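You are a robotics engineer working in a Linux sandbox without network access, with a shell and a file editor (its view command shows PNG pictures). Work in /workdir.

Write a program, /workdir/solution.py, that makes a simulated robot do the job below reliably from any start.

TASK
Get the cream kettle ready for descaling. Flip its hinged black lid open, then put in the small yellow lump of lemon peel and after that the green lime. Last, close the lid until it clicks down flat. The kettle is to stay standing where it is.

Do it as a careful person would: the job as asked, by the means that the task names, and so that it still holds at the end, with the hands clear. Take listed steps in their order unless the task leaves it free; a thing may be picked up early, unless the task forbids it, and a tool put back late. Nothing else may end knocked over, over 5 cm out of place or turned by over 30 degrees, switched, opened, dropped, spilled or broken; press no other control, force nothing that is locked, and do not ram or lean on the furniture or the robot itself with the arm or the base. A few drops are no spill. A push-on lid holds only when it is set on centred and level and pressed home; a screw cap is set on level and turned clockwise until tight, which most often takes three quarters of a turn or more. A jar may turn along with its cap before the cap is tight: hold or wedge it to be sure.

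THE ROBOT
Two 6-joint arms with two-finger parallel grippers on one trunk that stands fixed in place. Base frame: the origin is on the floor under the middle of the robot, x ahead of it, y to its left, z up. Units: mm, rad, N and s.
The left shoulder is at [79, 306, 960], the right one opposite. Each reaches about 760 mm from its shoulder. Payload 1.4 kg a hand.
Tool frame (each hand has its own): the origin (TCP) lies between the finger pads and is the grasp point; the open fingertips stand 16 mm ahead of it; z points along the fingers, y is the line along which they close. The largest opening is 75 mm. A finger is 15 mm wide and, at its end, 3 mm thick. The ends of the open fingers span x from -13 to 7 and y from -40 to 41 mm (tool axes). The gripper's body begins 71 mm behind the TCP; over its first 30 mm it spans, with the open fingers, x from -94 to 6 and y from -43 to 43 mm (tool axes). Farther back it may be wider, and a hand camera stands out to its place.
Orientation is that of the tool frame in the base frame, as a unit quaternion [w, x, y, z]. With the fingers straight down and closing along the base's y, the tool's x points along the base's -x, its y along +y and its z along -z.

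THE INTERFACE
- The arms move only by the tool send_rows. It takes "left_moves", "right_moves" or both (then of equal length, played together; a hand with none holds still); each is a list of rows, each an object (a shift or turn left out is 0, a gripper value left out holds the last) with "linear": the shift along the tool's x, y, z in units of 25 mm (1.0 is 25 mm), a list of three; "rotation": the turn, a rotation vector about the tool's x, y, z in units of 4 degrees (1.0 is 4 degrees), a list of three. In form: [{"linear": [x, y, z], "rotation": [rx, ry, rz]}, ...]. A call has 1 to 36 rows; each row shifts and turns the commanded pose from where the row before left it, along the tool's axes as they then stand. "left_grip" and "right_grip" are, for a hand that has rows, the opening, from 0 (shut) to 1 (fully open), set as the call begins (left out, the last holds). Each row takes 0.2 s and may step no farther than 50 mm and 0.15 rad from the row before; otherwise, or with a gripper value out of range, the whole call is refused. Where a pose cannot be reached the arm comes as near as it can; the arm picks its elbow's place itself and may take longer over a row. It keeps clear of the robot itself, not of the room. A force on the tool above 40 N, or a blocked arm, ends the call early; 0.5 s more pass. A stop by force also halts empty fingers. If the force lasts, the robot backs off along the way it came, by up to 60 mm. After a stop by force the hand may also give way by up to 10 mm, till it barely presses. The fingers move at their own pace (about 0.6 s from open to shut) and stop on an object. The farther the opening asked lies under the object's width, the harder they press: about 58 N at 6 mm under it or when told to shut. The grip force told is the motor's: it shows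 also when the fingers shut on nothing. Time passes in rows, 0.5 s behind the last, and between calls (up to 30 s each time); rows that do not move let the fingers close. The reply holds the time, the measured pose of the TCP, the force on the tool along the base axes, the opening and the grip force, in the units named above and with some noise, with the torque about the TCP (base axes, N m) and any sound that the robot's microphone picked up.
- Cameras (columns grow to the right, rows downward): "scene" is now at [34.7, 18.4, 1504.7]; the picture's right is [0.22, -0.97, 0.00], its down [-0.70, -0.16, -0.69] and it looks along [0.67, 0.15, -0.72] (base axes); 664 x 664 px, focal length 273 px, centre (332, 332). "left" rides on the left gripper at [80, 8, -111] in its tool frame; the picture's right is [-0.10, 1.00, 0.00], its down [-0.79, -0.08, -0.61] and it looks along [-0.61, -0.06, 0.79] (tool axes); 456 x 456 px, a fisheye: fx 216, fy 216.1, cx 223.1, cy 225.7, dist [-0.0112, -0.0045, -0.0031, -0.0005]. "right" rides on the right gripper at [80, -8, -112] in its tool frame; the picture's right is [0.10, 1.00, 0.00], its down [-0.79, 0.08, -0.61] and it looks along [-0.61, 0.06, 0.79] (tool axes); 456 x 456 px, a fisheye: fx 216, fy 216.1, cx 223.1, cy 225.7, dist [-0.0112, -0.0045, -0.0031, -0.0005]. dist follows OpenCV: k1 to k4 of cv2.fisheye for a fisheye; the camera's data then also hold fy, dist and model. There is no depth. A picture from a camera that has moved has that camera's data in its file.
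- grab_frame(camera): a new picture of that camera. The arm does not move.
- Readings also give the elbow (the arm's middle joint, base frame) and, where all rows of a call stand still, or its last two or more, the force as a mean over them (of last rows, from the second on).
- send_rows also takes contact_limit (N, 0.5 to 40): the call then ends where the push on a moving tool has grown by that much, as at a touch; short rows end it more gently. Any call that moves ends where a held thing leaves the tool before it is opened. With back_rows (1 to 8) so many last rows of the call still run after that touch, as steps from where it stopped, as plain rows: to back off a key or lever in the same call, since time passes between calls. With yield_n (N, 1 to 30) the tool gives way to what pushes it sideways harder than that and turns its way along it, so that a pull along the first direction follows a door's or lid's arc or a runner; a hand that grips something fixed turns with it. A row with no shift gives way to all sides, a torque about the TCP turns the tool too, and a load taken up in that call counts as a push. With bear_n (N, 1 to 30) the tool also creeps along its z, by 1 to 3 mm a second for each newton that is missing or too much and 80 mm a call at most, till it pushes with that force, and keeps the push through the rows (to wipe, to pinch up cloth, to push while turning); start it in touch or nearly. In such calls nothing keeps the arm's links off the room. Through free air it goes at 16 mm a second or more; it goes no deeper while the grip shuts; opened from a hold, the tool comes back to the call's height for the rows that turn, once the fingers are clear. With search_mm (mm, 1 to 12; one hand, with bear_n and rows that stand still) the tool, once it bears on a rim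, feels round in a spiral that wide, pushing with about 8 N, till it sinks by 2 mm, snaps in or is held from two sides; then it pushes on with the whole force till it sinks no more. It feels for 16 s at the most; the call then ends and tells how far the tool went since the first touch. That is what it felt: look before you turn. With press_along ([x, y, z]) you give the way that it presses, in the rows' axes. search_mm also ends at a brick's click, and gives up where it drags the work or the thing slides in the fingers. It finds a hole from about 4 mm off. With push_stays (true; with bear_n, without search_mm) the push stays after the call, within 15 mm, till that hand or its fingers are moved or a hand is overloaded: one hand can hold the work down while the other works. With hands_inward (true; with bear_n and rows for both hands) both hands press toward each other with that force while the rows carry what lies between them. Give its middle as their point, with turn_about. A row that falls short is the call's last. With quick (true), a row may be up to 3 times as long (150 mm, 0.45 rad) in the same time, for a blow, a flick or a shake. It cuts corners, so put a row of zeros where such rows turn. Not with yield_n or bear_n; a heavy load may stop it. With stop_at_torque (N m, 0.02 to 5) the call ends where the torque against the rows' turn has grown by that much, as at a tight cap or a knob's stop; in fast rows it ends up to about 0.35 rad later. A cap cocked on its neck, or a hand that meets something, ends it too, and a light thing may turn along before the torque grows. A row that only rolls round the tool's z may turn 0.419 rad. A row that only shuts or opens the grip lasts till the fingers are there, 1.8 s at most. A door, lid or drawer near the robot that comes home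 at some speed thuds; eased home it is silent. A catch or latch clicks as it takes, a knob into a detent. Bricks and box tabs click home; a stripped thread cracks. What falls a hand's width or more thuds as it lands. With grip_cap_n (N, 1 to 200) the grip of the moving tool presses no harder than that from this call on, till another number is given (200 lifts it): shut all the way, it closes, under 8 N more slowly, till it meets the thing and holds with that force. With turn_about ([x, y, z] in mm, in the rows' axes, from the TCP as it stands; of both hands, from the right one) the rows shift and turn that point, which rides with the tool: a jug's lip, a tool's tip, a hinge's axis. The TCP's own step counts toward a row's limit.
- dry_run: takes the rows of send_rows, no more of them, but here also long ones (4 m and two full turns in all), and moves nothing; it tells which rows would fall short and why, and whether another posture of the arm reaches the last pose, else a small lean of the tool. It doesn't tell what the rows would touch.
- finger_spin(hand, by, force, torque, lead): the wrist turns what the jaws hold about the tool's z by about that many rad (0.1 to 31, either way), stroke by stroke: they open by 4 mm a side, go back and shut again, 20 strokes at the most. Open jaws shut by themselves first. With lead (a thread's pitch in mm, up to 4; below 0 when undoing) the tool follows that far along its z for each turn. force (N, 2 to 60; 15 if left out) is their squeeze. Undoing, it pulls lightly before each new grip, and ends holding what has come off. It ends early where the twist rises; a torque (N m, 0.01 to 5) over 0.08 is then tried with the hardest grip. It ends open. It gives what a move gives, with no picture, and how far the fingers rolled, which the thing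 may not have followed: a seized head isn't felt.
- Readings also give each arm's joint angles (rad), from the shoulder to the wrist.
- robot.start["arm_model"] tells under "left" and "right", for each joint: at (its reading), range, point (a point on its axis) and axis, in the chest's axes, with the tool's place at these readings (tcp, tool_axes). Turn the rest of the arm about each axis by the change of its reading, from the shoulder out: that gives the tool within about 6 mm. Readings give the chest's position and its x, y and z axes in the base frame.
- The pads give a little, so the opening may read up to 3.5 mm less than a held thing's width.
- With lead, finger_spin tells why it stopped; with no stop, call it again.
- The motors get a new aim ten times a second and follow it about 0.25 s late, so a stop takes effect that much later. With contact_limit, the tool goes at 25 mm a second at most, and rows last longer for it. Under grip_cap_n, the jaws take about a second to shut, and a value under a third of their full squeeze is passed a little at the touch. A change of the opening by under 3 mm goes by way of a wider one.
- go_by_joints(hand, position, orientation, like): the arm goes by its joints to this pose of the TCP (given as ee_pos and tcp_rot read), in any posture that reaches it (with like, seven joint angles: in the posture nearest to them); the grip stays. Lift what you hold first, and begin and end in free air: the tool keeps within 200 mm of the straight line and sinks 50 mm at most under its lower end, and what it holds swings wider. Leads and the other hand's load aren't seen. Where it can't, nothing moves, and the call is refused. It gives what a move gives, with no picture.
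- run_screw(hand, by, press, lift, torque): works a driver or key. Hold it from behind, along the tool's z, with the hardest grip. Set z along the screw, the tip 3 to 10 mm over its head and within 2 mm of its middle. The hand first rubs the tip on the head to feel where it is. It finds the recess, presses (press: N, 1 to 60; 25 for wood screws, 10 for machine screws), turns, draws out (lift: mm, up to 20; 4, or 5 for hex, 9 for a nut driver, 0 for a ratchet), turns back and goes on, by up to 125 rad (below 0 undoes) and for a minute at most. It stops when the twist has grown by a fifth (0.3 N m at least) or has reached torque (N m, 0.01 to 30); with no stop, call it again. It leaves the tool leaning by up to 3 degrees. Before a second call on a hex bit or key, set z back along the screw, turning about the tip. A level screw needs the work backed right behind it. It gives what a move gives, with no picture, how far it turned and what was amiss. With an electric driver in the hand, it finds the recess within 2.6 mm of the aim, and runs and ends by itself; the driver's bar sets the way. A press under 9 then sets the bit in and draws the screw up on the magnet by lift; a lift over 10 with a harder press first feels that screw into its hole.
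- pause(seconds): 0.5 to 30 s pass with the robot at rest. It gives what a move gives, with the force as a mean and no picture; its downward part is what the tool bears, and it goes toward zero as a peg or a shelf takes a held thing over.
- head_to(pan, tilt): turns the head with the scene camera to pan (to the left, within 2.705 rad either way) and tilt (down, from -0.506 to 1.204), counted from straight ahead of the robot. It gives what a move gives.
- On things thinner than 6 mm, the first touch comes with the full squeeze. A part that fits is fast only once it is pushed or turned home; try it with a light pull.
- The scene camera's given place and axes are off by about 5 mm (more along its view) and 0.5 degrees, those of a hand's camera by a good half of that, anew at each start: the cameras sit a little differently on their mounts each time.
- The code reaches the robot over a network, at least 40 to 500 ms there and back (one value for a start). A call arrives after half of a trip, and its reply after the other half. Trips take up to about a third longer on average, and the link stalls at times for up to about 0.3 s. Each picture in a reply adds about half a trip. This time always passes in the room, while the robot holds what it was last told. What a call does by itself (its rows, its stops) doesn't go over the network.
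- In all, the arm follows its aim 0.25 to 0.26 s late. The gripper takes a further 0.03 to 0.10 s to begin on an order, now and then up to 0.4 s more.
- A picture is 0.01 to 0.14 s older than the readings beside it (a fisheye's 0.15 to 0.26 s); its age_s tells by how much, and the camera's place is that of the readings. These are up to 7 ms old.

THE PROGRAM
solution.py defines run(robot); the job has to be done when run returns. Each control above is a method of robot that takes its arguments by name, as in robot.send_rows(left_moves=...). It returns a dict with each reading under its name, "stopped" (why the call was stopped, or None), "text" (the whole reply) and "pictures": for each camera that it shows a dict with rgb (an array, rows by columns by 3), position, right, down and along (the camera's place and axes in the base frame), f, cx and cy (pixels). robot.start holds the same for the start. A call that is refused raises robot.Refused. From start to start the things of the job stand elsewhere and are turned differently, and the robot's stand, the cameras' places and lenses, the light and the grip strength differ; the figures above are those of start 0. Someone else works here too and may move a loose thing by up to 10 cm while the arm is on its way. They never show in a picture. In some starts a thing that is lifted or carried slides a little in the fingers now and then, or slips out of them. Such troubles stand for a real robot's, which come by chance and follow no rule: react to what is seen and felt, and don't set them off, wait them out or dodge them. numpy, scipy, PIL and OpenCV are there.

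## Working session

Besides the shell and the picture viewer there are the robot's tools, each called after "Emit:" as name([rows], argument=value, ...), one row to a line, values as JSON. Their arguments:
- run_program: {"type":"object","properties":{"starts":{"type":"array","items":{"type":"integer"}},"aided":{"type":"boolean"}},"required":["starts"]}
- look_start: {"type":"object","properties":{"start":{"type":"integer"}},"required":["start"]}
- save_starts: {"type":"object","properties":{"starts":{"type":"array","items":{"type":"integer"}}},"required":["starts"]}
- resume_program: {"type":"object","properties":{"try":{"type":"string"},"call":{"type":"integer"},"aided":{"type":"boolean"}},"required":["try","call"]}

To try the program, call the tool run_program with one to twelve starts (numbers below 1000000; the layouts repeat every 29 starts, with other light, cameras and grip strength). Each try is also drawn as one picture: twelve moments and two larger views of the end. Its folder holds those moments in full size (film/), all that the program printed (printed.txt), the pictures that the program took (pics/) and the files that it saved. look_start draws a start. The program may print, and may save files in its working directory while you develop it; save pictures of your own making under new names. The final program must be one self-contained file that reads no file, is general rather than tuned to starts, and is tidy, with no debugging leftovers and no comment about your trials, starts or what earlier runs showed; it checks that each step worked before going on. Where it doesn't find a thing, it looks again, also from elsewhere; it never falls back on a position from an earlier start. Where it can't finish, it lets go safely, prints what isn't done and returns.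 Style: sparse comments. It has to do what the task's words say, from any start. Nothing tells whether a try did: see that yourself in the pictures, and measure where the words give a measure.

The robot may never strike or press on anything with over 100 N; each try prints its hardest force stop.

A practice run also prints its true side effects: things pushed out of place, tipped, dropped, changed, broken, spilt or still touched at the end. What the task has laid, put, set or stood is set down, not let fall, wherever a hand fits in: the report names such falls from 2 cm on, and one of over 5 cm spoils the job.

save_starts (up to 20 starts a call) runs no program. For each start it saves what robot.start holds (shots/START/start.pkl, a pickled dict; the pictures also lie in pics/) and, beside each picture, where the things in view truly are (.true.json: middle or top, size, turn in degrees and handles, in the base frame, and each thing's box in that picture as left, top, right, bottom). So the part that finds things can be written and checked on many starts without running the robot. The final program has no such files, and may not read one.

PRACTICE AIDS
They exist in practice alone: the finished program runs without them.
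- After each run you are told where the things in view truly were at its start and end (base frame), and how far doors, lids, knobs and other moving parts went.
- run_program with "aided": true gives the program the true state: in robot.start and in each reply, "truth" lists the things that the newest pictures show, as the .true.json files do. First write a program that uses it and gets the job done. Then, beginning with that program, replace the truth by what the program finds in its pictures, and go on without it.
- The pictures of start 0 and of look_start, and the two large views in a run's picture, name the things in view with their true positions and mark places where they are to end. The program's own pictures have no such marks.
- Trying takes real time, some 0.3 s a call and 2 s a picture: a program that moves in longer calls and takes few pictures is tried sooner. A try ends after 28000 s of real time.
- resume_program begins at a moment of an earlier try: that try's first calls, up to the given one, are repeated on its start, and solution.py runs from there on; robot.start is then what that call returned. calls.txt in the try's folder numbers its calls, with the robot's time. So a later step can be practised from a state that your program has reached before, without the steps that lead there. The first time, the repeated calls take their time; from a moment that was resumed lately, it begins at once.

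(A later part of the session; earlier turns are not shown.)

View /workdir/dev/m0.png

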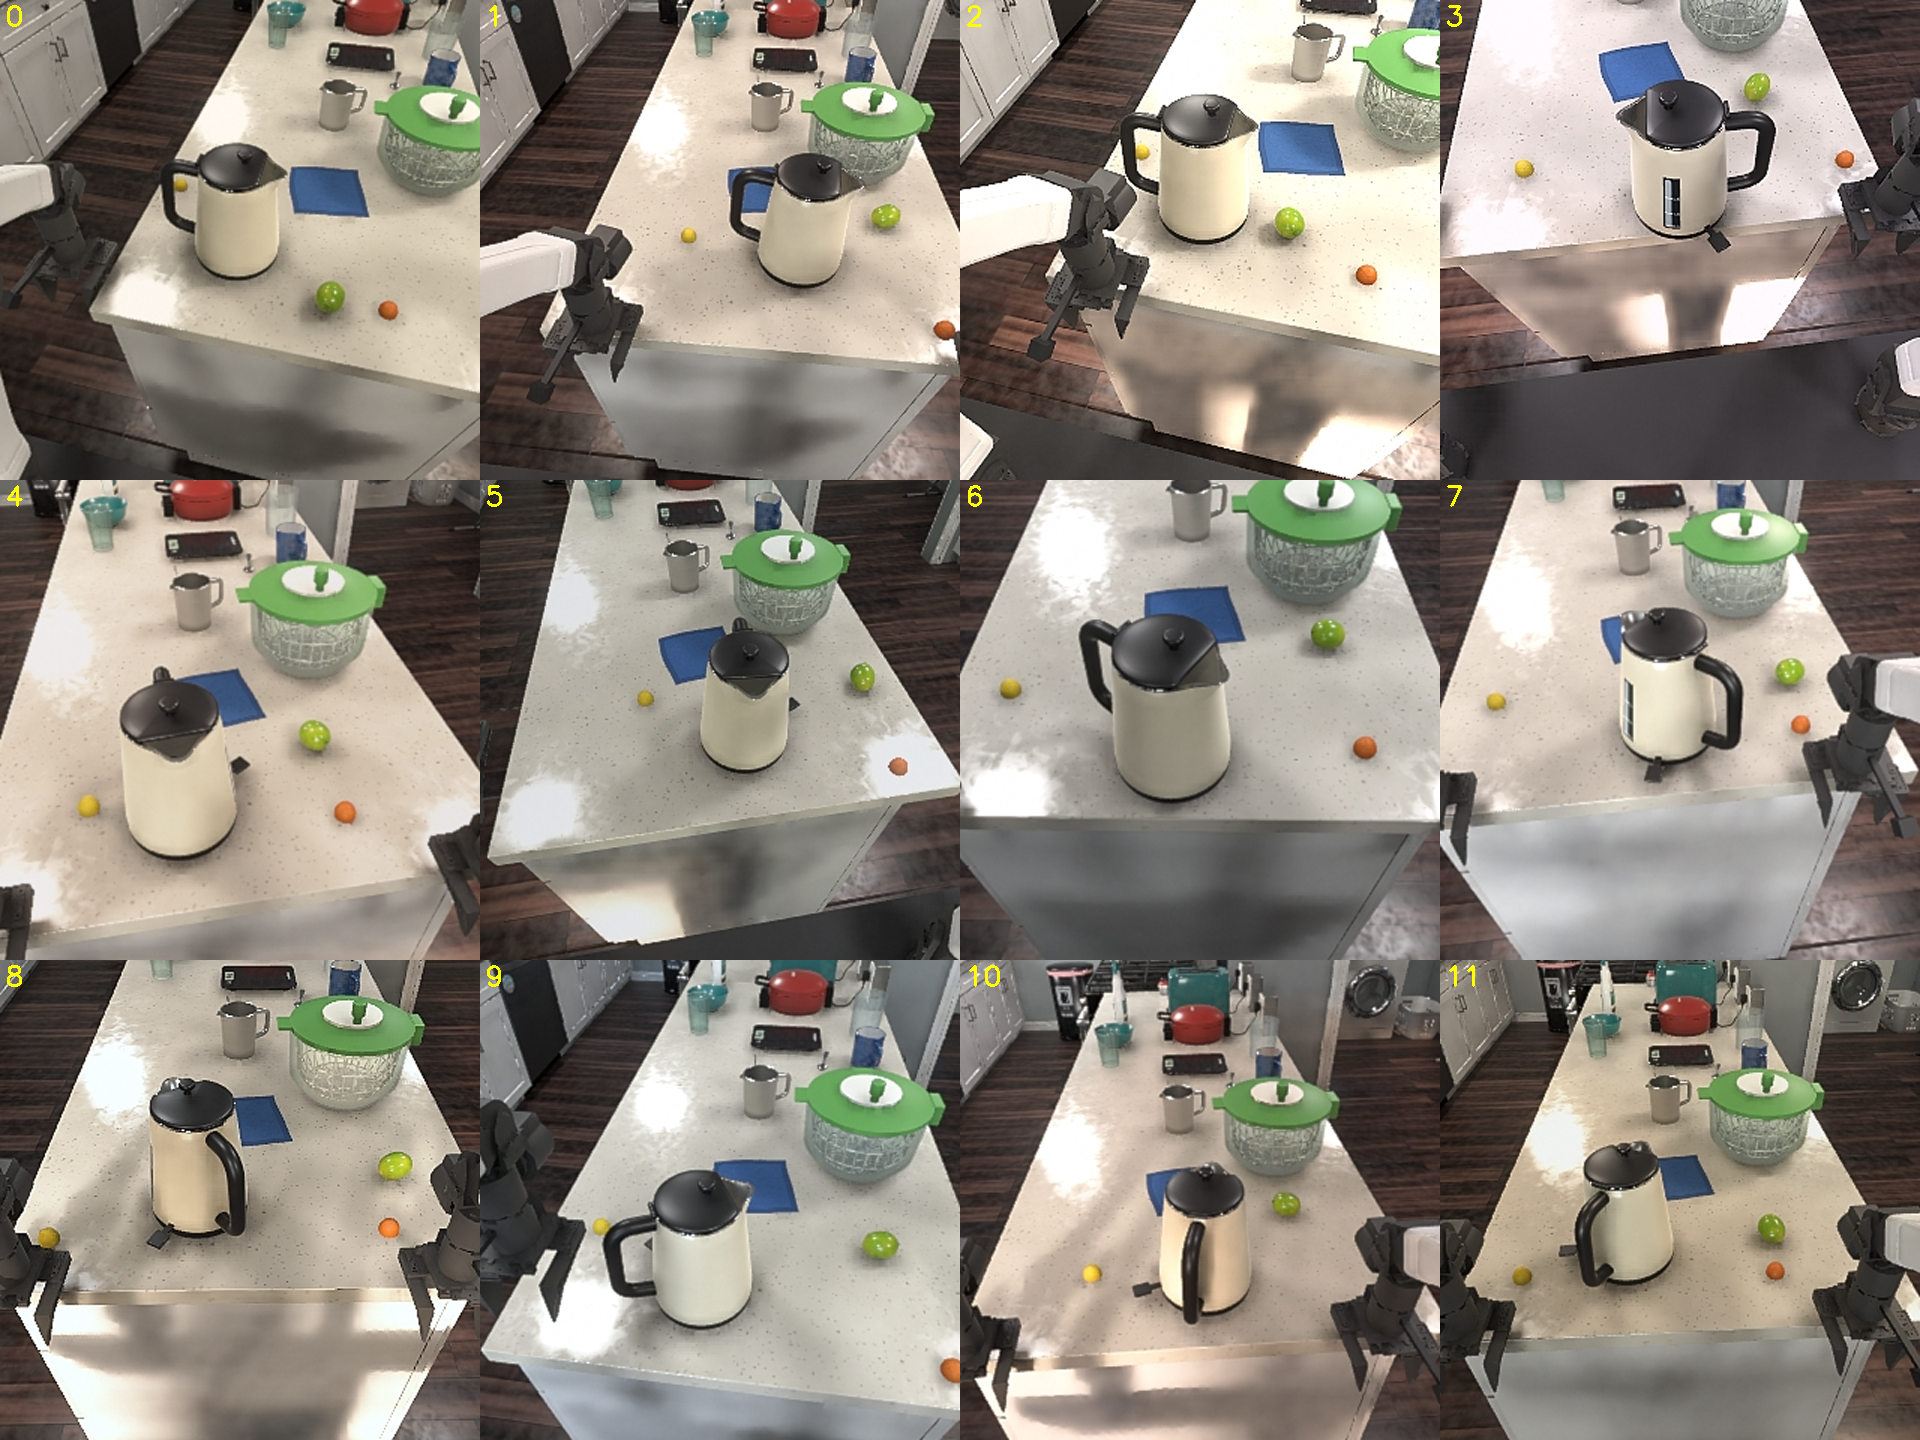

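View /workdir/dev/m1.png

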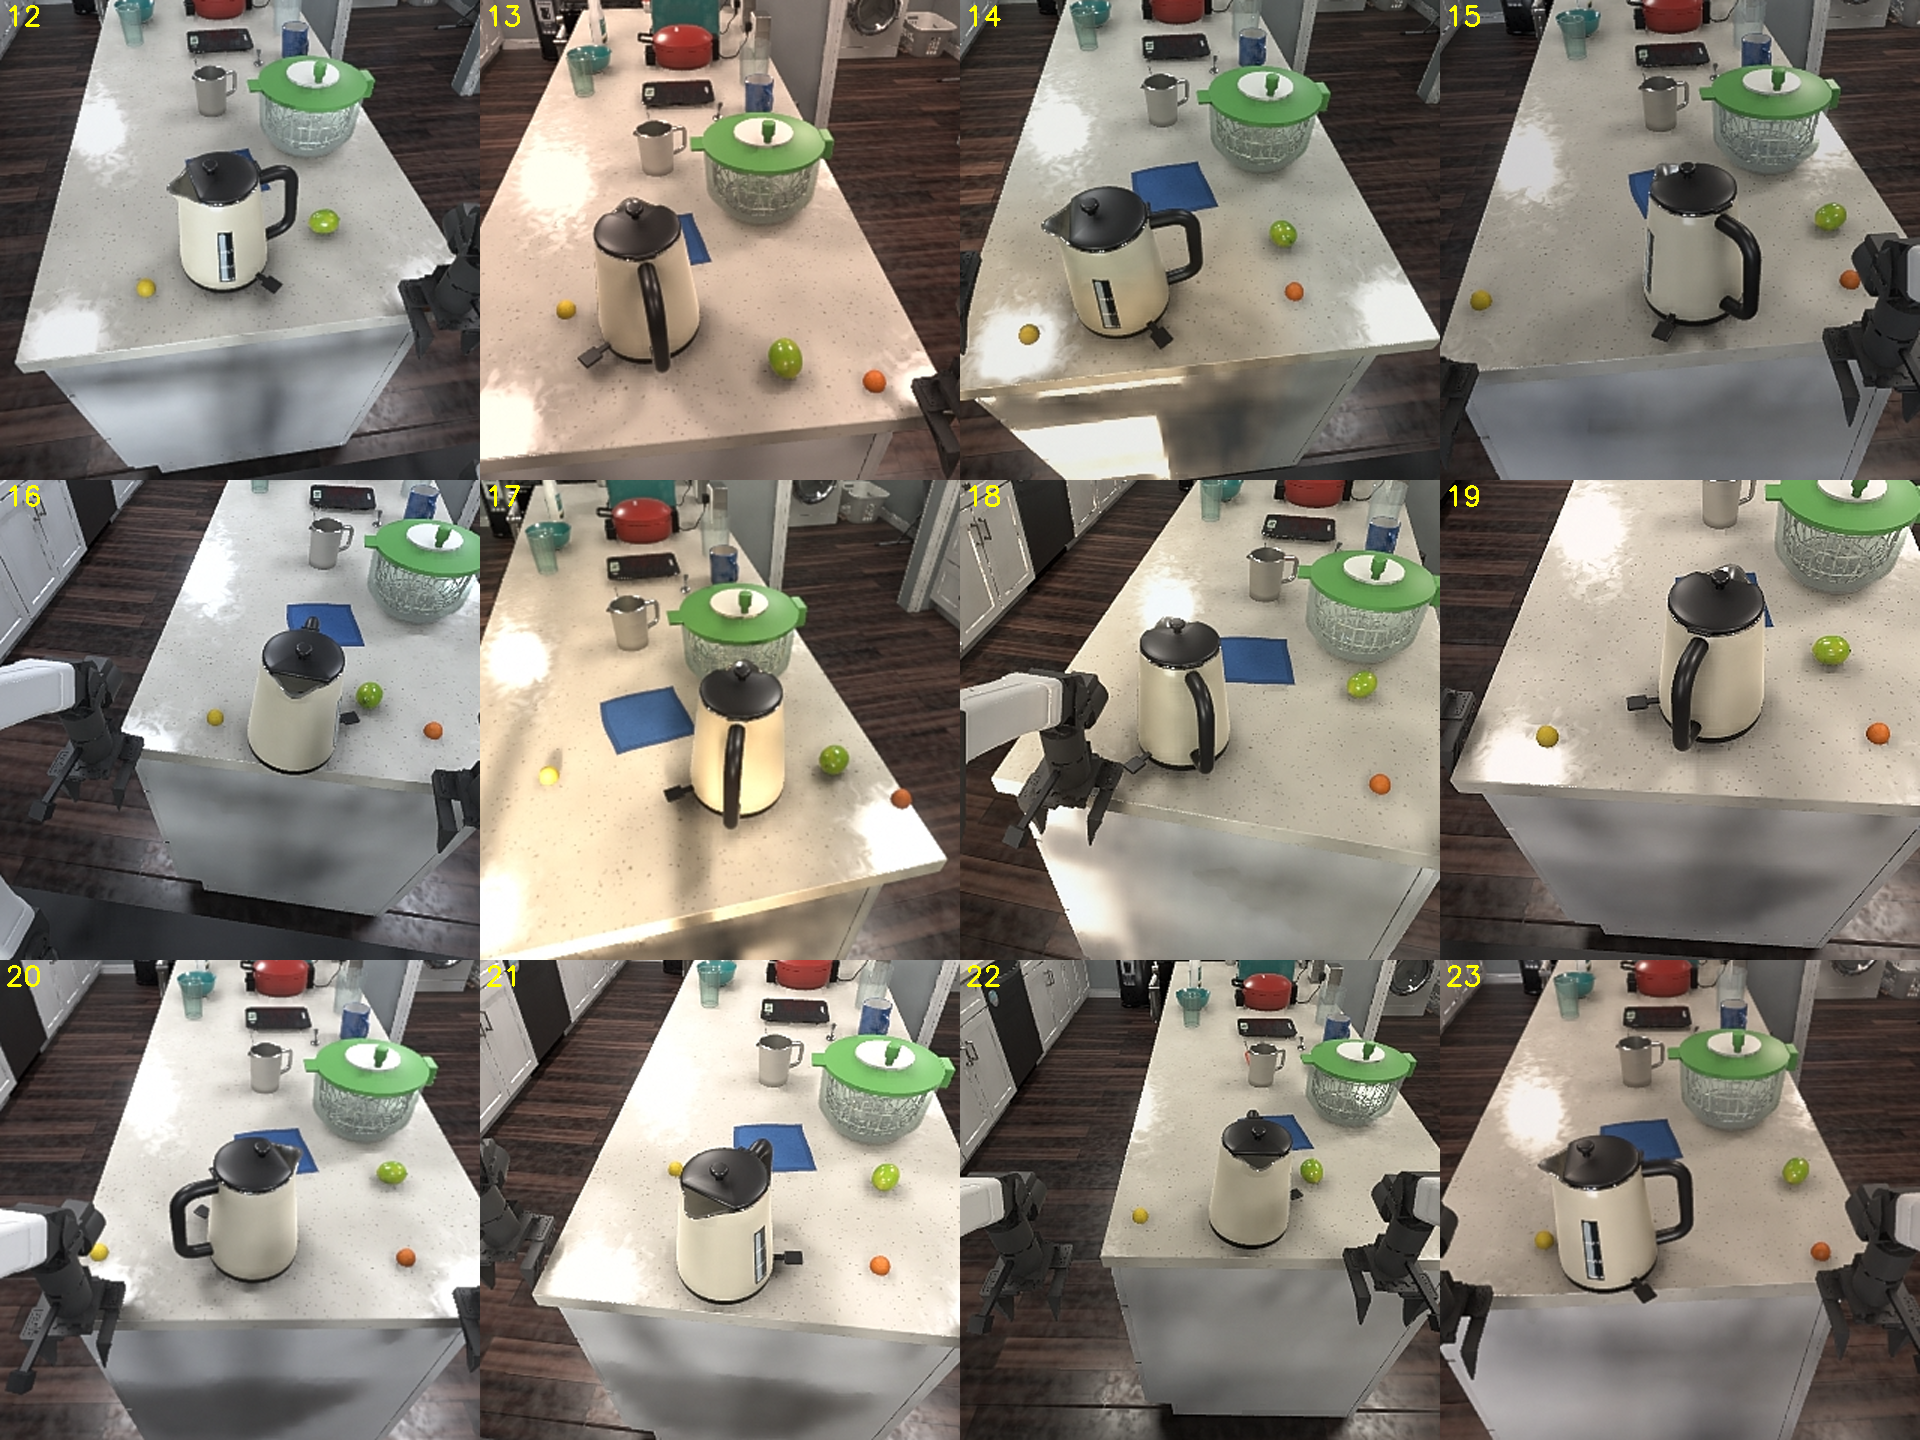

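```bash
cd /workdir; cat > dev/zoom.py <<'E'
import pickle,numpy as np,cv2,json
tiles=[]
for i in [3,6,14,19,4,21,13,23]:
    s=pickle.load(open(f'shots/{i}/start.pkl','rb'))
    k=[x for x in json.load(open(f'shots/{i}/pics/000_scene.true.json'))['things'] if x['name']=='kettle'][0]
    b=k['box'];cx=(b[0]+b[2])//2;cy=(b[1]+b[3])//2-5
    im=s['pictures']['scene']['rgb'][cy-75:cy+75,cx-75:cx+75]
    im=cv2.resize(im,(480,480),interpolation=cv2.INTER_CUBIC)[:,:,::-1].copy()
    cv2.putText(im,str(i),(5,25),0,0.9,(0,255,255),2)
    tiles.append(im)
cv2.imwrite(f'dev/z.png',np.vstack([np.hstack(tiles[j:j+4]) for j in range(0,len(tiles),4)]))
E
python3 dev/zoom.py
```

```text
(no output)
```

View /workdir/dev/z.png

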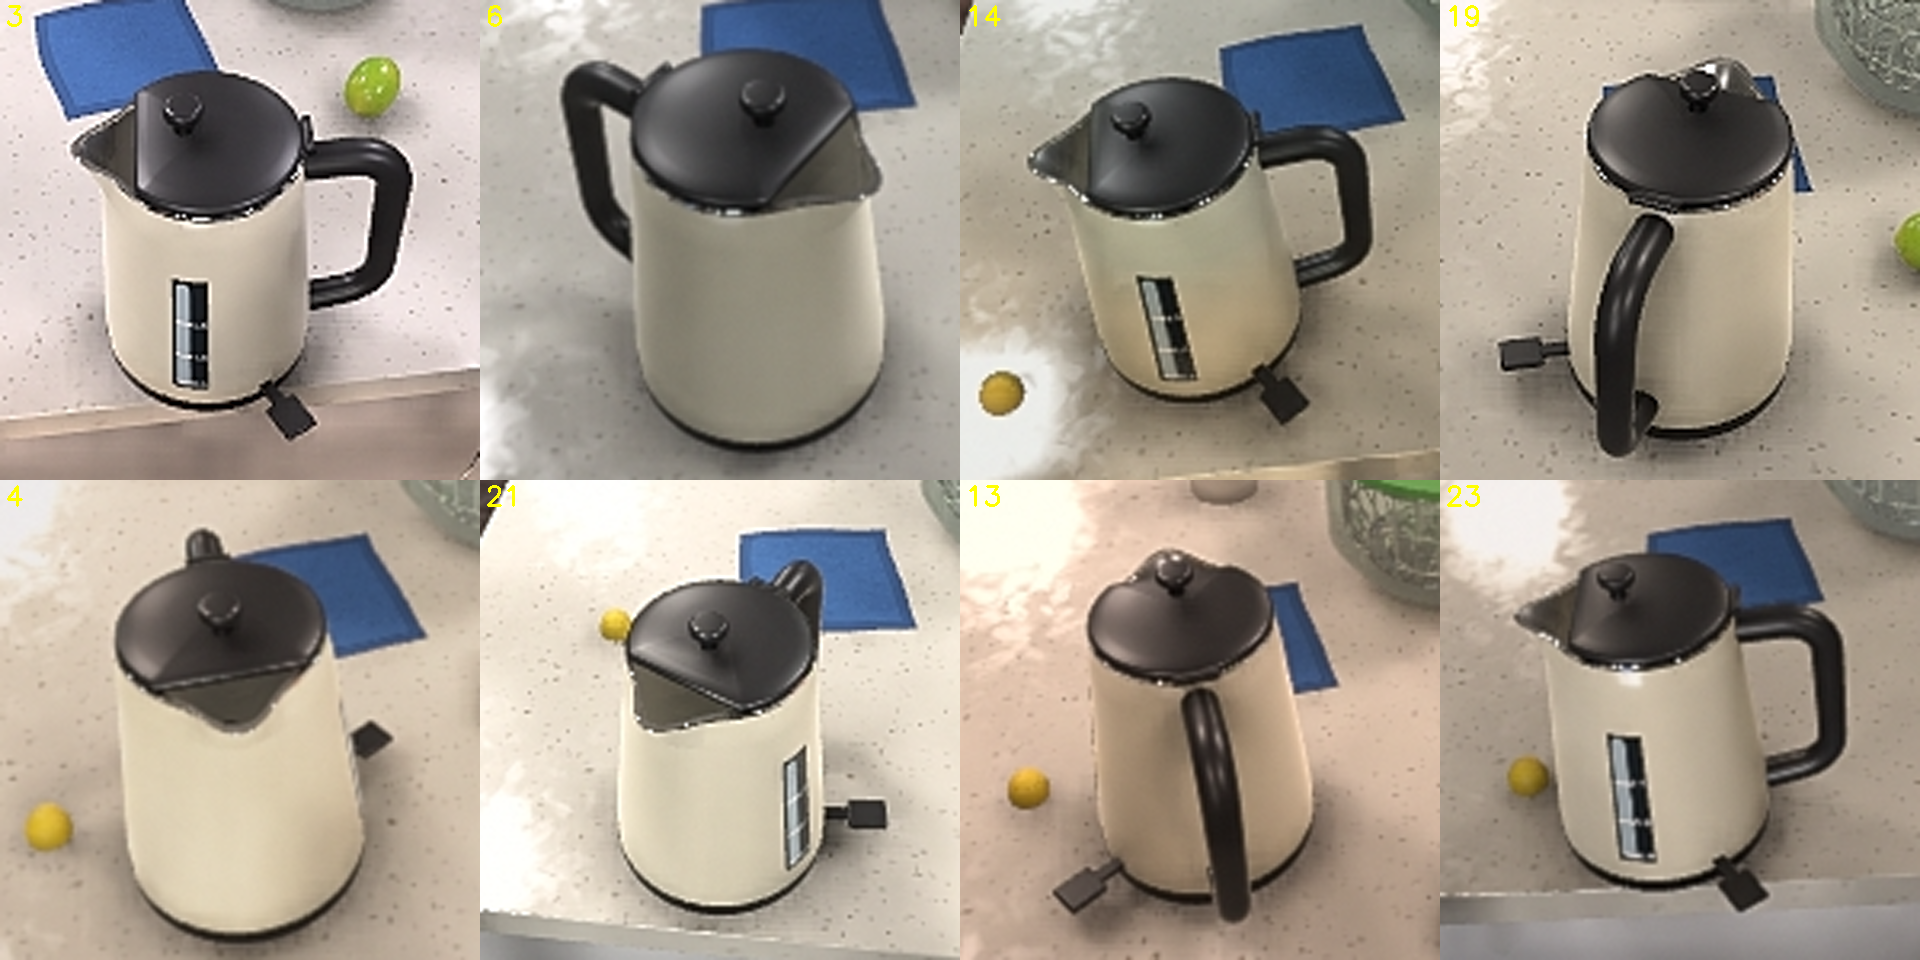

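```bash
cd /workdir; cat > dev/kin.py <<'E'
import numpy as np
from scipy.spatial.transform import Rotation as Rot

def rotv(v): return Rot.from_rotvec(v).as_matrix()
def unit(v): v=np.asarray(v,float); return v/np.linalg.norm(v)

class Kin:
    def __init__(s, start, side):
        m=start['arm_model'][side]
        keep=[0,1,3,4,5,6]
        s.at=np.array(m['at'])[keep]; s.rng=np.array(m['range'])[keep]
        s.pt=np.array(m['point'])[keep]+np.array(start['chest position']); s.ax=np.array([unit(m['axis'][i]) for i in keep])
        s.tcp=np.array(m['tcp'])+np.array(start['chest position']); s.R=np.array(m['tool_axes']).T
    def fk(s,q,pts=False):
        R=np.eye(3);t=np.zeros(3);P=[]
        for i in range(6):
            P.append(R@s.pt[i]+t)
            Ri=rotv(s.ax[i]*(q[i]-s.at[i]))
            t=t+R@(s.pt[i]-Ri@s.pt[i]);R=R@Ri
        if pts: return R@s.tcp+t,R@s.R,np.array(P)
        return R@s.tcp+t,R@s.R
if __name__=='__main__':
    import pickle
    np.set_printoptions(precision=3,suppress=True,linewidth=150)
    for i in [0,5,7]:
        st=pickle.load(open(f'shots/{i}/start.pkl','rb'))
        for side in['left','right']:
            k=Kin(st,side)
            p,R,P=k.fk([0,0,np.pi/2,0,np.pi/2,0],True)
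            print(i,side,p,R.T.round(4).tolist());print(P.round(1).tolist())
            for j in [0,4,5]:
                q=np.array([0,0,np.pi/2,0,np.pi/2,0]);q[j]+=.2
                print('  ',j,k.fk(q)[1][:,2],k.fk(q)[1][:,0])
E
python3 dev/kin.py
```

```text
0 left [ 565.314  300.024 1240.051] [[0.0, -0.0, -1.0], [-0.0, 1.0, -0.0], [1.0, 0.0001, -0.0]]
[[60.0, 300.0, 919.1], [80.0, 300.0, 960.0], [80.0, 299.9, 1224.0], [325.0, 300.0, 1284.0], [399.0, 300.0, 1323.5], [434.3, 300.1, 1284.0]]
   0 [ 0.98  -0.199 -0.   ] [ 0. -0. -1.]
   4 [ 0.98   0.199 -0.   ] [ 0. -0. -1.]
   5 [ 1.  0. -0.] [ 0.    -0.199 -0.98 ]
0 right [ 565.251 -300.059 1240.069] [[0.0001, 0.0, -1.0], [0.0, 1.0, 0.0], [1.0, -0.0, 0.0001]]
[[60.0, -300.0, 919.1], [80.0, -300.0, 960.0], [80.0, -299.9, 1224.0], [324.9, -300.0, 1284.0], [399.0, -300.1, 1323.5], [434.2, -300.0, 1284.0]]
   0 [0.98  0.199 0.   ] [ 0.  0. -1.]
   4 [ 0.98  -0.199  0.   ] [ 0.  0. -1.]
   5 [ 1. -0.  0.] [ 0.     0.199 -0.98 ]
5 left [ 565.334  300.024 1240.018] [[-0.0001, -0.0, -1.0], [-0.0, 1.0, -0.0001], [1.0, 0.0, -0.0001]]
[[60.0, 300.0, 919.1], [80.0, 300.0, 960.0], [80.0, 300.0, 1224.0], [325.0, 300.0, 1284.0], [399.0, 300.0, 1323.6], [434.3, 300.0, 1284.1]]
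   0 [ 0.98  -0.199 -0.   ] [-0. -0. -1.]
   4 [ 0.98   0.199 -0.   ] [-0. -0. -1.]
   5 [ 1.  0. -0.] [-0.    -0.199 -0.98 ]
5 right [ 565.369 -300.061 1239.925] [[-0.0002, 0.0001, -1.0], [0.0001, 1.0, 0.0001], [1.0, -0.0001, -0.0001]]
[[60.0, -300.0, 919.1], [80.0, -300.0, 960.0], [80.0, -299.9, 1224.0], [325.1, -300.0, 1284.0], [399.1, -300.1, 1323.4], [434.4, -300.1, 1283.9]]
   0 [ 0.98   0.199 -0.   ] [-0.  0. -1.]
   4 [ 0.98  -0.199 -0.   ] [-0.  0. -1.]
   5 [ 1. -0. -0.] [-0.     0.199 -0.98 ]
7 left [ 565.296  299.889 1240.161] [[0.0, 0.0001, -1.0], [-0.0001, 1.0, 0.0001], [1.0, 0.0001, 0.0]]
[[60.0, 299.9, 919.2], [80.0, 299.9, 960.1], [80.0, 299.9, 1224.1], [324.9, 299.9, 1284.1], [398.9, 299.9, 1323.7], [434.2, 299.9, 1284.2]]
   0 [ 0.98  -0.199  0.   ] [ 0.  0. -1.]
   4 [0.98  0.199 0.   ] [-0.  0. -1.]
   5 [1. 0. 0.] [ 0.    -0.199 -0.98 ]
7 right [ 565.342 -300.076 1240.108] [[0.0, -0.0, -1.0], [-0.0, 1.0, 0.0], [1.0, 0.0, 0.0]]
[[60.0, -300.1, 919.2], [80.0, -300.0, 960.1], [80.0, -300.1, 1224.0], [325.0, -300.1, 1284.1], [399.0, -300.1, 1323.5], [434.3, -300.1, 1284.0]]
   0 [0.98  0.199 0.   ] [ 0. -0. -1.]
   4 [ 0.98  -0.199  0.   ] [ 0. -0. -1.]
   5 [1. 0. 0.] [ 0.     0.199 -0.98 ]
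```

```bash
cd /workdir; cat > dev/base.py <<'E'
import numpy as np, cv2, pickle, os, time
from scipy.spatial.transform import Rotation as Rot
np.set_printoptions(precision=2,suppress=True,linewidth=170)
UP=np.array([0,0,1.])
def rotv(v): return Rot.from_rotvec(v).as_matrix()
def unit(v): v=np.asarray(v,float); return v/np.linalg.norm(v)
def rz(a): return rotv([0,0,a])
def ry(a): return rotv([0,a,0])
LEVEL=np.array([[0,0,1.],[0,1,0],[-1,0,0]])
def aim(az,pitch,roll=0): return rz(az)@ry(pitch)@LEVEL@rz(roll)
def quat(q): return Rot.from_quat([q[1],q[2],q[3],q[0]]).as_matrix()
LO=np.array([-2.58,-1.535,0.035,-1.535,-1.535,-2.059]);HI=np.array([2.58,2.059,3.054,1.535,1.535,2.059])
FA=np.hypot(245,60);FO=np.arctan2(60,245)
def fk(sy,q):
    az,sh,el,wp,wy,ro=q
    S=sh+el+wp
    r=20+264*np.sin(sh)+FA*np.sin(sh+el-FO)+74*np.sin(S); z=960+264*np.cos(sh)+FA*np.cos(sh+el-FO)+74*np.cos(S)
    R=rz(az)@ry(S-np.pi/2)@rz(wy)@LEVEL@rz(ro)
    return np.array([60+r*np.cos(az),sy*300+r*np.sin(az),z])+R@[44,0,166.3],R
def ik(sy,p,R):
    W=p-R@[44,0,166.3]-[60,sy*300,960]
    az=np.arctan2(W[1],W[0]); M=rz(-az)@R
    wy=np.arcsin(np.clip(M[1,2],-1,1)); S=np.arctan2(M[0,2],M[2,2])%(2*np.pi)
    ro=np.arctan2(M[1,0],M[1,1])
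    r=np.hypot(W[0],W[1])-20-74*np.sin(S); z=W[2]-74*np.cos(S); d=np.hypot(r,z)
    c=(d*d-264**2-FA**2)/(2*264*FA)
    if abs(c)>1: return None
    b=np.arccos(c); sh=np.arctan2(r,z)-np.arctan2(FA*np.sin(b),264+FA*c); el=b+FO
    q=np.array([az,sh,el,S-sh-el,wy,ro])
    return q if np.all(q>LO) and np.all(q<HI) else None
class Arm:
    def __init__(s,robot,side,log):
        s.r=robot;s.side=side;s.sy=1 if side=='left' else -1;s.log=log
        s.take(robot.start);s.p,s.R=s.mp.copy(),s.mR.copy()
    def take(s,o):
        s.o=o;s.mp=np.array(o[s.side+'_ee_pos']);s.mR=quat(o[s.side+'_tcp_rot'])
    def show(s,tag=''):
        o=s.o;d=s.side
        print(tag,d,'t',o['time'],'cmd',s.p,'err',s.mp-s.p,'rot',np.degrees(Rot.from_matrix(s.mR@s.R.T).as_rotvec()),'F',o[d+'_force'],'w',o[d+'_grip_width'],o[d+'_grip_force'],'stop',o['stopped'],list(o['pictures']),[l for l in o['text'].split('\n') if not l.startswith(('left_','right_','time','chest','head'))])
    def rows(s,poses,hold=0,tag='',grip=None,**kw):
        rows=[];p,R=s.p,s.R
        for p2,R2 in poses:
            rows.append(dict(linear=(R.T@(p2-p)/25).tolist(),rotation=(Rot.from_matrix(R.T@R2).as_rotvec()/np.radians(4)).tolist()));p,R=p2,R2
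        rows+=[dict(linear=[0,0,0])]*hold
        if grip is not None: kw[s.side+'_grip']=grip
        for i in range(0,len(rows),36):
            o=s.r.send_rows(**{s.side+'_moves':rows[i:i+36]},**kw);s.take(o);s.log.append((tag,o))
            if o['stopped']: break
        s.p,s.R=p,R
        s.show(tag)
        if o['stopped']: s.p,s.R=s.mp.copy(),s.mR.copy()
        return o
    def line(s,p,R=None,step=30,**kw):
        R=s.R if R is None else R;p=np.asarray(p,float)
        v=Rot.from_matrix(s.R.T@R).as_rotvec()
        n=int(max(1,np.ceil(np.linalg.norm(p-s.p)/step),np.ceil(np.linalg.norm(v)/0.12)))
        return s.rows([(s.p+(p-s.p)*t,s.R@rotv(v*t)) for t in np.arange(1,n+1)/n],**kw)
    def joint(s,p,R,**kw):
        q0=ik(s.sy,s.p,s.R);q1=ik(s.sy,np.asarray(p,float),R)
        n=2
        while True:
            P=[fk(s.sy,q0+(q1-q0)*t) for t in np.arange(0,n+1)/n]
            if all(np.linalg.norm(a[0]-b[0])<40 and Rot.from_matrix(a[1].T@b[1]).magnitude()<0.13 for a,b in zip(P,P[1:])): break
            n+=1
        return s.rows(P[1:],**kw)
def truth(o,name):
    for t in o['truth']:
        if t['name']==name: return t
E
cat > dev/e1.py <<'E'
def run(robot):
    log=[('start',robot.start)]
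    print(os.getcwd(),[a for a in dir(robot) if not a.startswith('_')])
    print(robot.start['truth'])
    L=Arm(robot,'left',log);Rr=Arm(robot,'right',log)
    try:
        lid=truth(robot.start,'kettle lid');kn=np.array(lid['handles'][0])
        for A in (L,Rr):
            o=A.line(A.p+[-20,0,130],tag='up')
        print(o['text']);print(o.keys())
        L.joint([330,330,1200],aim(-0.5,0.6),tag='ready')
        for i in range(2): L.rows([],hold=2,tag='still')
        Rr.joint([330,-300,1200],aim(0.5,0.6),tag='ready')
        R=aim(-0.3,np.radians(30))
        L.joint(kn-R[:,2]*100+[0,0,20],R,tag='pre')
        log.append(('g',robot.grab_frame(camera='left')))
        log.append(('g',robot.grab_frame(camera='scene')))
        L.line(kn-R[:,2]*50+[0,0,20],R,tag='pre2')
        log.append(('g',robot.grab_frame(camera='left')))
        L.line(kn-R[:,2]*10+[0,0,20],R,tag='pre3')
        log.append(('g',robot.grab_frame(camera='left')))
        log.append(('g',robot.grab_frame(camera='scene')))
        print(log[-1][1]['text'])
    finally:
        pickle.dump(log,open('log.pkl','wb'))
E
cat dev/base.py dev/e1.py > solution.py; python3 -c "
import sys;sys.path.insert(0,'dev')
from base import *
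st=pickle.load(open('shots/0/start.pkl','rb'))
for side,sy in(('left',1),('right',-1)):
    q=ik(sy,np.array(st[side+'_ee_pos']),quat(st[side+'_tcp_rot']));print(q,st[side+'_joint angles'],fk(sy,q)[0])
kn=np.array([540,125,1136.]);R=aim(-0.3,np.radians(30))
print(ik(1,kn,R),ik(1,np.array([330,330,1200.]),aim(-0.5,0.6)),ik(1,kn-R[:,2]*100+[0,0,20],R),ik(1,np.array([358,409,1014.]),aim(0,np.pi/2)))
"
```

```text
[0.29 0.46 1.64 1.04 0.   0.3 ] [-0.288, 0.456, 0.0, 1.646, 1.04, 1.576, -0.297] [377.9 408.9 884.3]
[-0.27  0.13  2.08  0.93 -0.01 -0.27] [-0.269, 0.129, 0.0, 2.077, 0.932, 1.581, -0.267] [ 292.7 -377.6  884.3]
[-0.37  0.25  1.24  0.6   0.06 -0.03] [ 0.46 -0.24  1.31  1.37 -0.74  0.67] [-0.38  0.03  1.19  0.88  0.07 -0.04] [ 0.31  0.35  1.27  1.52 -0.    0.31]
```

Emit:
run_program(starts=[0], aided=true)

```text
start 0: the program ran to its end; ended at 16 s after 14 calls; force stops 0; side effects: none; picture: runs/003_start0/film.png
truly, at the start (base frame, mm): kettle lid middle [539.0, 141.0, 1113.0], turned to -0.0 degrees (shut 0.0, open 82.0); lemon peel middle [687.0, 300.0, 925.0], turned -94.0 degrees; kettle middle [540.0, 169.0, 1012.0], turned 90.0 degrees; lime middle [455.0, -43.0, 937.0], turned 169.0 degrees; carrot end middle [460.0, -142.0, 925.0], turned 0.0 degrees; kettle switch middle [637.0, 193.0, 936.0], turned to -0.0 degrees (shut 0.0, open 14.0); top snack drawer middle [585.0, 115.0, 746.0], slid to 0.0 (shut 0.0, open 475.0)
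truly, at the end (base frame, mm): kettle lid middle [539.0, 141.0, 1113.0], turned to -0.0 degrees (shut 0.0, open 82.0); lemon peel middle [687.0, 300.0, 925.0], turned -94.0 degrees; kettle middle [540.0, 169.0, 1012.0], turned 90.0 degrees; lime middle [455.0, -43.0, 937.0], turned 169.0 degrees; carrot end middle [460.0, -142.0, 925.0], turned 0.0 degrees; blue dish cloth middle [752.0, -17.0, 915.0]; top snack drawer middle [585.0, 115.0, 746.0], slid to 0.0 (shut 0.0, open 475.0)
truly, parts that move: kettle lid turns from 0 (shut) to 82 (open) degrees: -0 at the start, -0 to -0 on the way, -0 at the end; kettle switch turns from 0 (shut) to 14 (open) degrees: -0 at the start, -0 to -0 on the way, -0 at the end; top snack drawer slides from 0 (shut) to 475 (open) mm: 0 at the start, 0 to 0 on the way, 0 at the end
.04, 0.0, 0.05]
left_grip_width: 74.6
left_grip_force: 0.0
left_joint angles: [-0.3, 0.365, 0.0, 1.281, 1.513, 1.578, -0.305]
left_elbow: [170.7, 334.7, 1208.2]
right_ee_pos: [273.2, -377.3, 1012.3]
right_tcp_rot: [-0.004, 0.002, 1.0, -0.004]
right_force: [0.1, 1.1, -1.8]
right_ft_torque: [0.01, -0.06, -0.01]
right_grip_width: 75.1
right_grip_force: 0.1
right_joint angles: [-0.286, -0.002, 0.0, 1.7, 1.449, 1.581, -0.283]
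right_elbow: [78.8, -306.0, 1223.8]
right joints allow a turn about the tool's z of: [2.443, -1.745]
chest position: [-0.0, 0.0, 960.0]
chest axes: [[1.0, 0.0, 0.0], [0.0, 1.0, 0.0], [0.0, 0.0, 1.0]]
head pan, tilt: [0.225, 0.806]
dict_keys(['stopped', 'text', 'time', 'left_ee_pos', 'left_tcp_rot', 'left_force', 'left_ft_torque', 'left_grip_width', 'left_grip_force', 'left_joint angles', 'left_elbow', 'right_ee_pos', 'right_tcp_rot', 'right_force', 'right_ft_torque', 'right_grip_width', 'right_grip_force', 'right_joint angles', 'right_elbow', "right joints allow a turn about the tool's z of", 'chest position', 'chest axes', 'head pan, tilt', 'truth', 'pictures'])
ready left t 5.7 cmd [ 330.  330. 1200.] err [-0.5  1.8 -2.4] rot [0.1  0.83 0.32] F [-0.7, -5.0, -7.1] w 74.6 0.1 stop None [] ["left joints allow a turn about the tool's z of: [1.396, -2.967]"]
still left t 6.8 cmd [ 330.  330. 1200.] err [-0.4  2.  -1.7] rot [0.15 0.82 0.22] F [0.6, -1.8, -3.2] w 74.6 0.0 stop None [] ["left joints allow a turn about the tool's z of: [1.396, -2.967]"]
still left t 7.9 cmd [ 330.  330. 1200.] err [-0.4  2.  -1.7] rot [0.17 0.71 0.39] F [0.3, -1.1, -2.9] w 74.6 0.0 stop None [] ["left joints allow a turn about the tool's z of: [1.396, -2.967]"]
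ready right t 10.3 cmd [ 330. -300. 1200.] err [ 0.6 -1.2 -2.8] rot [-0.09  0.99 -0.43] F [0.6, 1.3, -1.3] w 75.1 0.1 stop None [] ["right joints allow a turn about the tool's z of: [2.793, -1.571]"]
pre left t 12.6 cmd [ 457.27  150.59 1206.  ] err [-4.27 -0.09 -1.7 ] rot [ 0.51  0.2  -0.21] F [-5.2, 2.3, -6.2] w 74.6 0.1 stop None [] ["left joints allow a turn about the tool's z of: [2.094, -1.92]"]
pre2 left t 14.1 cmd [ 498.63  137.8  1181.  ] err [-5.23 -1.   -1.3 ] rot [0.5  0.26 0.06] F [-7.4, 2.2, -5.9] w 74.6 0.0 stop None [] ["left joints allow a turn about the tool's z of: [2.094, -1.92]"]
pre3 left t 15.3 cmd [ 531.73  127.56 1161.  ] err [-4.93 -0.86 -1.6 ] rot [0.41 0.38 0.25] F [-3.7, 0.0, -2.3] w 74.6 0.1 stop None [] ["left joints allow a turn about the tool's z of: [2.094, -1.92]"]
taken
```

```bash
cd /workdir; ls -R runs/003_start0; head -c 2500 runs/003_start0/printed.txt; cat runs/003_start0/calls.txt | cut -c1-200
```

```text
runs/003_start0:
calls.txt
film
film.png
log.pkl
pics
printed.txt
solution.py

runs/003_start0/film:
00_0s.png
01_0s.png
02_6s.png
03_6s.png
04_13s.png
05_13s.png
06_13s.png
07_13s.png
08_16s.png
09_16s.png
10_16s.png
11_16s.png

runs/003_start0/pics:
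000_left.json
000_left.png
000_right.json
000_right.png
000_scene.json
000_scene.png
010_left.json
010_left.png
011_scene.json
011_scene.png
013_left.json
013_left.png
015_left.json
015_left.png
016_scene.json
016_scene.png
/workdir/runs/003_start0 ['Refused', 'start']
[{'name': 'kettle lid', 'centre': [539.0, 141.0, 1113.0], 'handles': [[540.0, 125.0, 1136.0]], 'moves': 'turns', 'axis': [-1.0, 0.0, 0.0], 'pivot': [540.0, 200.0, 1113.0], 'now': -0.0, 'shut_open': [0.0, 82.0]}, {'name': 'lemon peel', 'centre': [687.0, 300.0, 925.0], 'size': [32.0, 32.0, 22.0], 'yaw': -94.0, 'tilt': 0, 'foot_top_z': [914.0, 936.0]}, {'name': 'kettle', 'centre': [540.0, 169.0, 1012.0], 'size': [219.0, 156.0, 196.0], 'yaw': 90.0, 'tilt': 0, 'foot_top_z': [914.0, 1110.0], 'handles': [[540.0, 263.0, 1027.0]]}, {'name': 'lime', 'centre': [455.0, -43.0, 937.0], 'size': [59.0, 48.0, 46.0], 'yaw': 169.0, 'tilt': 0, 'foot_top_z': [914.0, 960.0]}, {'name': 'carrot end', 'centre': [460.0, -142.0, 925.0], 'size': [32.0, 32.0, 22.0], 'yaw': 0.0, 'tilt': 0, 'foot_top_z': [914.0, 936.0]}, {'name': 'kettle switch', 'centre': [637.0, 193.0, 936.0], 'handles': [[641.0, 196.0, 940.0]], 'moves': 'turns', 'axis': [-0.5, 0.87, 0.0], 'pivot': [603.0, 174.0, 936.0], 'now': -0.0, 'shut_open': [0.0, 14.0]}, {'name': 'top snack drawer', 'centre': [585.0, 115.0, 746.0], 'handles': [[585.0, 368.0, 773.0]], 'moves': 'slides', 'axis': [0.0, 1.0, 0.0], 'now': 0.0, 'shut_open': [0.0, 475.0]}]
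up left t 1.6 cmd [ 357.9  408.9 1014.3] err [ 0.8 -1.4 -5.6] rot [-0.23  0.8   0.12] F [-2.7, -1.7, -3.0] w 74.6 0.1 stop None [] ["left joints allow a turn about the tool's z of: [1.745, -2.443]"]
up right t 3.3 cmd [ 272.7 -377.6 1014.3] err [ 0.5  0.3 -2. ] rot [ 0.12  0.46 -0.12] F [0.1, 1.1, -1.8] w 75.1 0.1 stop None [] ["right joints allow a turn about the tool's z of: [2.443, -1.745]"]
time: 3.3
left_ee_pos: [358.8, 407.5, 1008.9]
left_tcp_rot: [-0.009, 0.003, 1.0, 0.001]
left_force: [-0.6, -0.5, -1.0]
left_ft_torque: [0.04, 0.0, 0.05]
left_grip_width: 74.6
left_grip_force: 0.0
left_joint angles: [-0.3, 0.365, 0.0, 1.281, 1.513, 1.578, -0.305]
left_elbow: [170.7, 334.7, 1208.2]
right_ee_pos: [273.2, -377.3, 1012.3]
right_tcp_rot: [-0.004, 0.002, 1.0, -0.004]
right_force: [0.1, 1.1, -1.8]
right_ft_torque: [0.01, -0.06, -0.01]
right_grip_width: 75.1
right_grip_force: 0.1
right_joint angles: [-0.286, -0.002, 0.0, 1.7, 1.449, 1.581, -0.283]
right_elbow: [78.8, -306.0, 1223.8]
right joints allow a turn about the tool's z of: [2.443, -1.745]
chest position: [-0.0, 0.0, 960.0]
chest axes: [[1.0, 0.0, 0.0], [0.0, 1.0, 0.0], [0.0, 0.0, 1.0]]
head pan, tilt: [0.225, 0.806]
dict_keys(['stopped', 'text', 'time', 'left_ee_pos', 'left_tcp_rot'1 1.6 s send_rows
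2 3.3 s send_rows
3 5.7 s send_rows
4 6.8 s send_rows
5 7.9 s send_rows
6 10.3 s send_rows
7 12.6 s send_rows
8 12.8 s grab_frame
9 12.9 s grab_frame
10 14.1 s send_rows
11 14.2 s grab_frame
12 15.3 s send_rows
13 15.5 s grab_frame
14 15.7 s grab_frame
```

View /workdir/runs/003_start0/film.png

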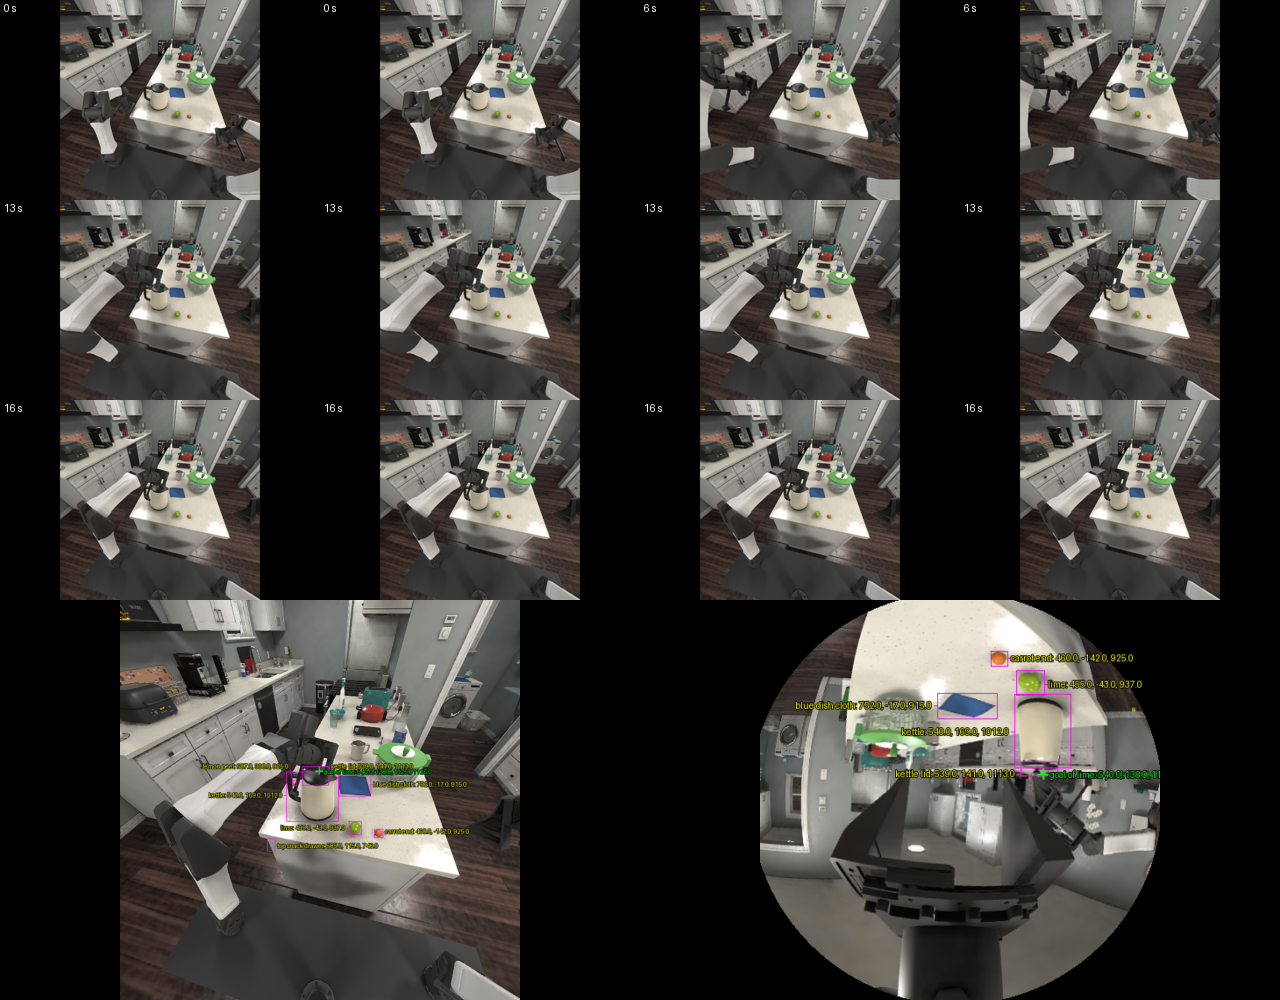

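```bash
cd /workdir; cat > dev/view.py <<'E'
import sys,cv2,numpy as np,glob,os
# view.py out.png size cols file[:x0,y0,x1,y1] ...   hand pictures are turned upright
out=sys.argv[1];sz=int(sys.argv[2]);cols=int(sys.argv[3]);T=[]
for a in sys.argv[4:]:
    f,_,c=a.partition(':')
    for g in sorted(glob.glob(f)):
        im=cv2.imread(g)
        if 'left' in g or 'right' in g: im=im[::-1,::-1]
        if c: x0,y0,x1,y1=map(int,c.split(','));im=im[y0:y1,x0:x1]
        im=cv2.resize(np.ascontiguousarray(im),(sz,sz),interpolation=cv2.INTER_CUBIC)
        cv2.putText(im,os.path.basename(g)[:-4],(5,20),0,0.6,(0,255,255),2);T.append(im)
while len(T)%cols:T.append(np.zeros_like(T[0]))
cv2.imwrite(out,np.vstack([np.hstack(T[j:j+cols]) for j in range(0,len(T),cols)]))
E
d=runs/003_start0/pics; python3 dev/view.py dev/v.png 600 3 $d/01?_left.png $d/011_scene.png:220,180,420,380 $d/016_scene.png:220,180,420,380 $d/015_left.png:160,190,310,340
```

```text
(no output)
```

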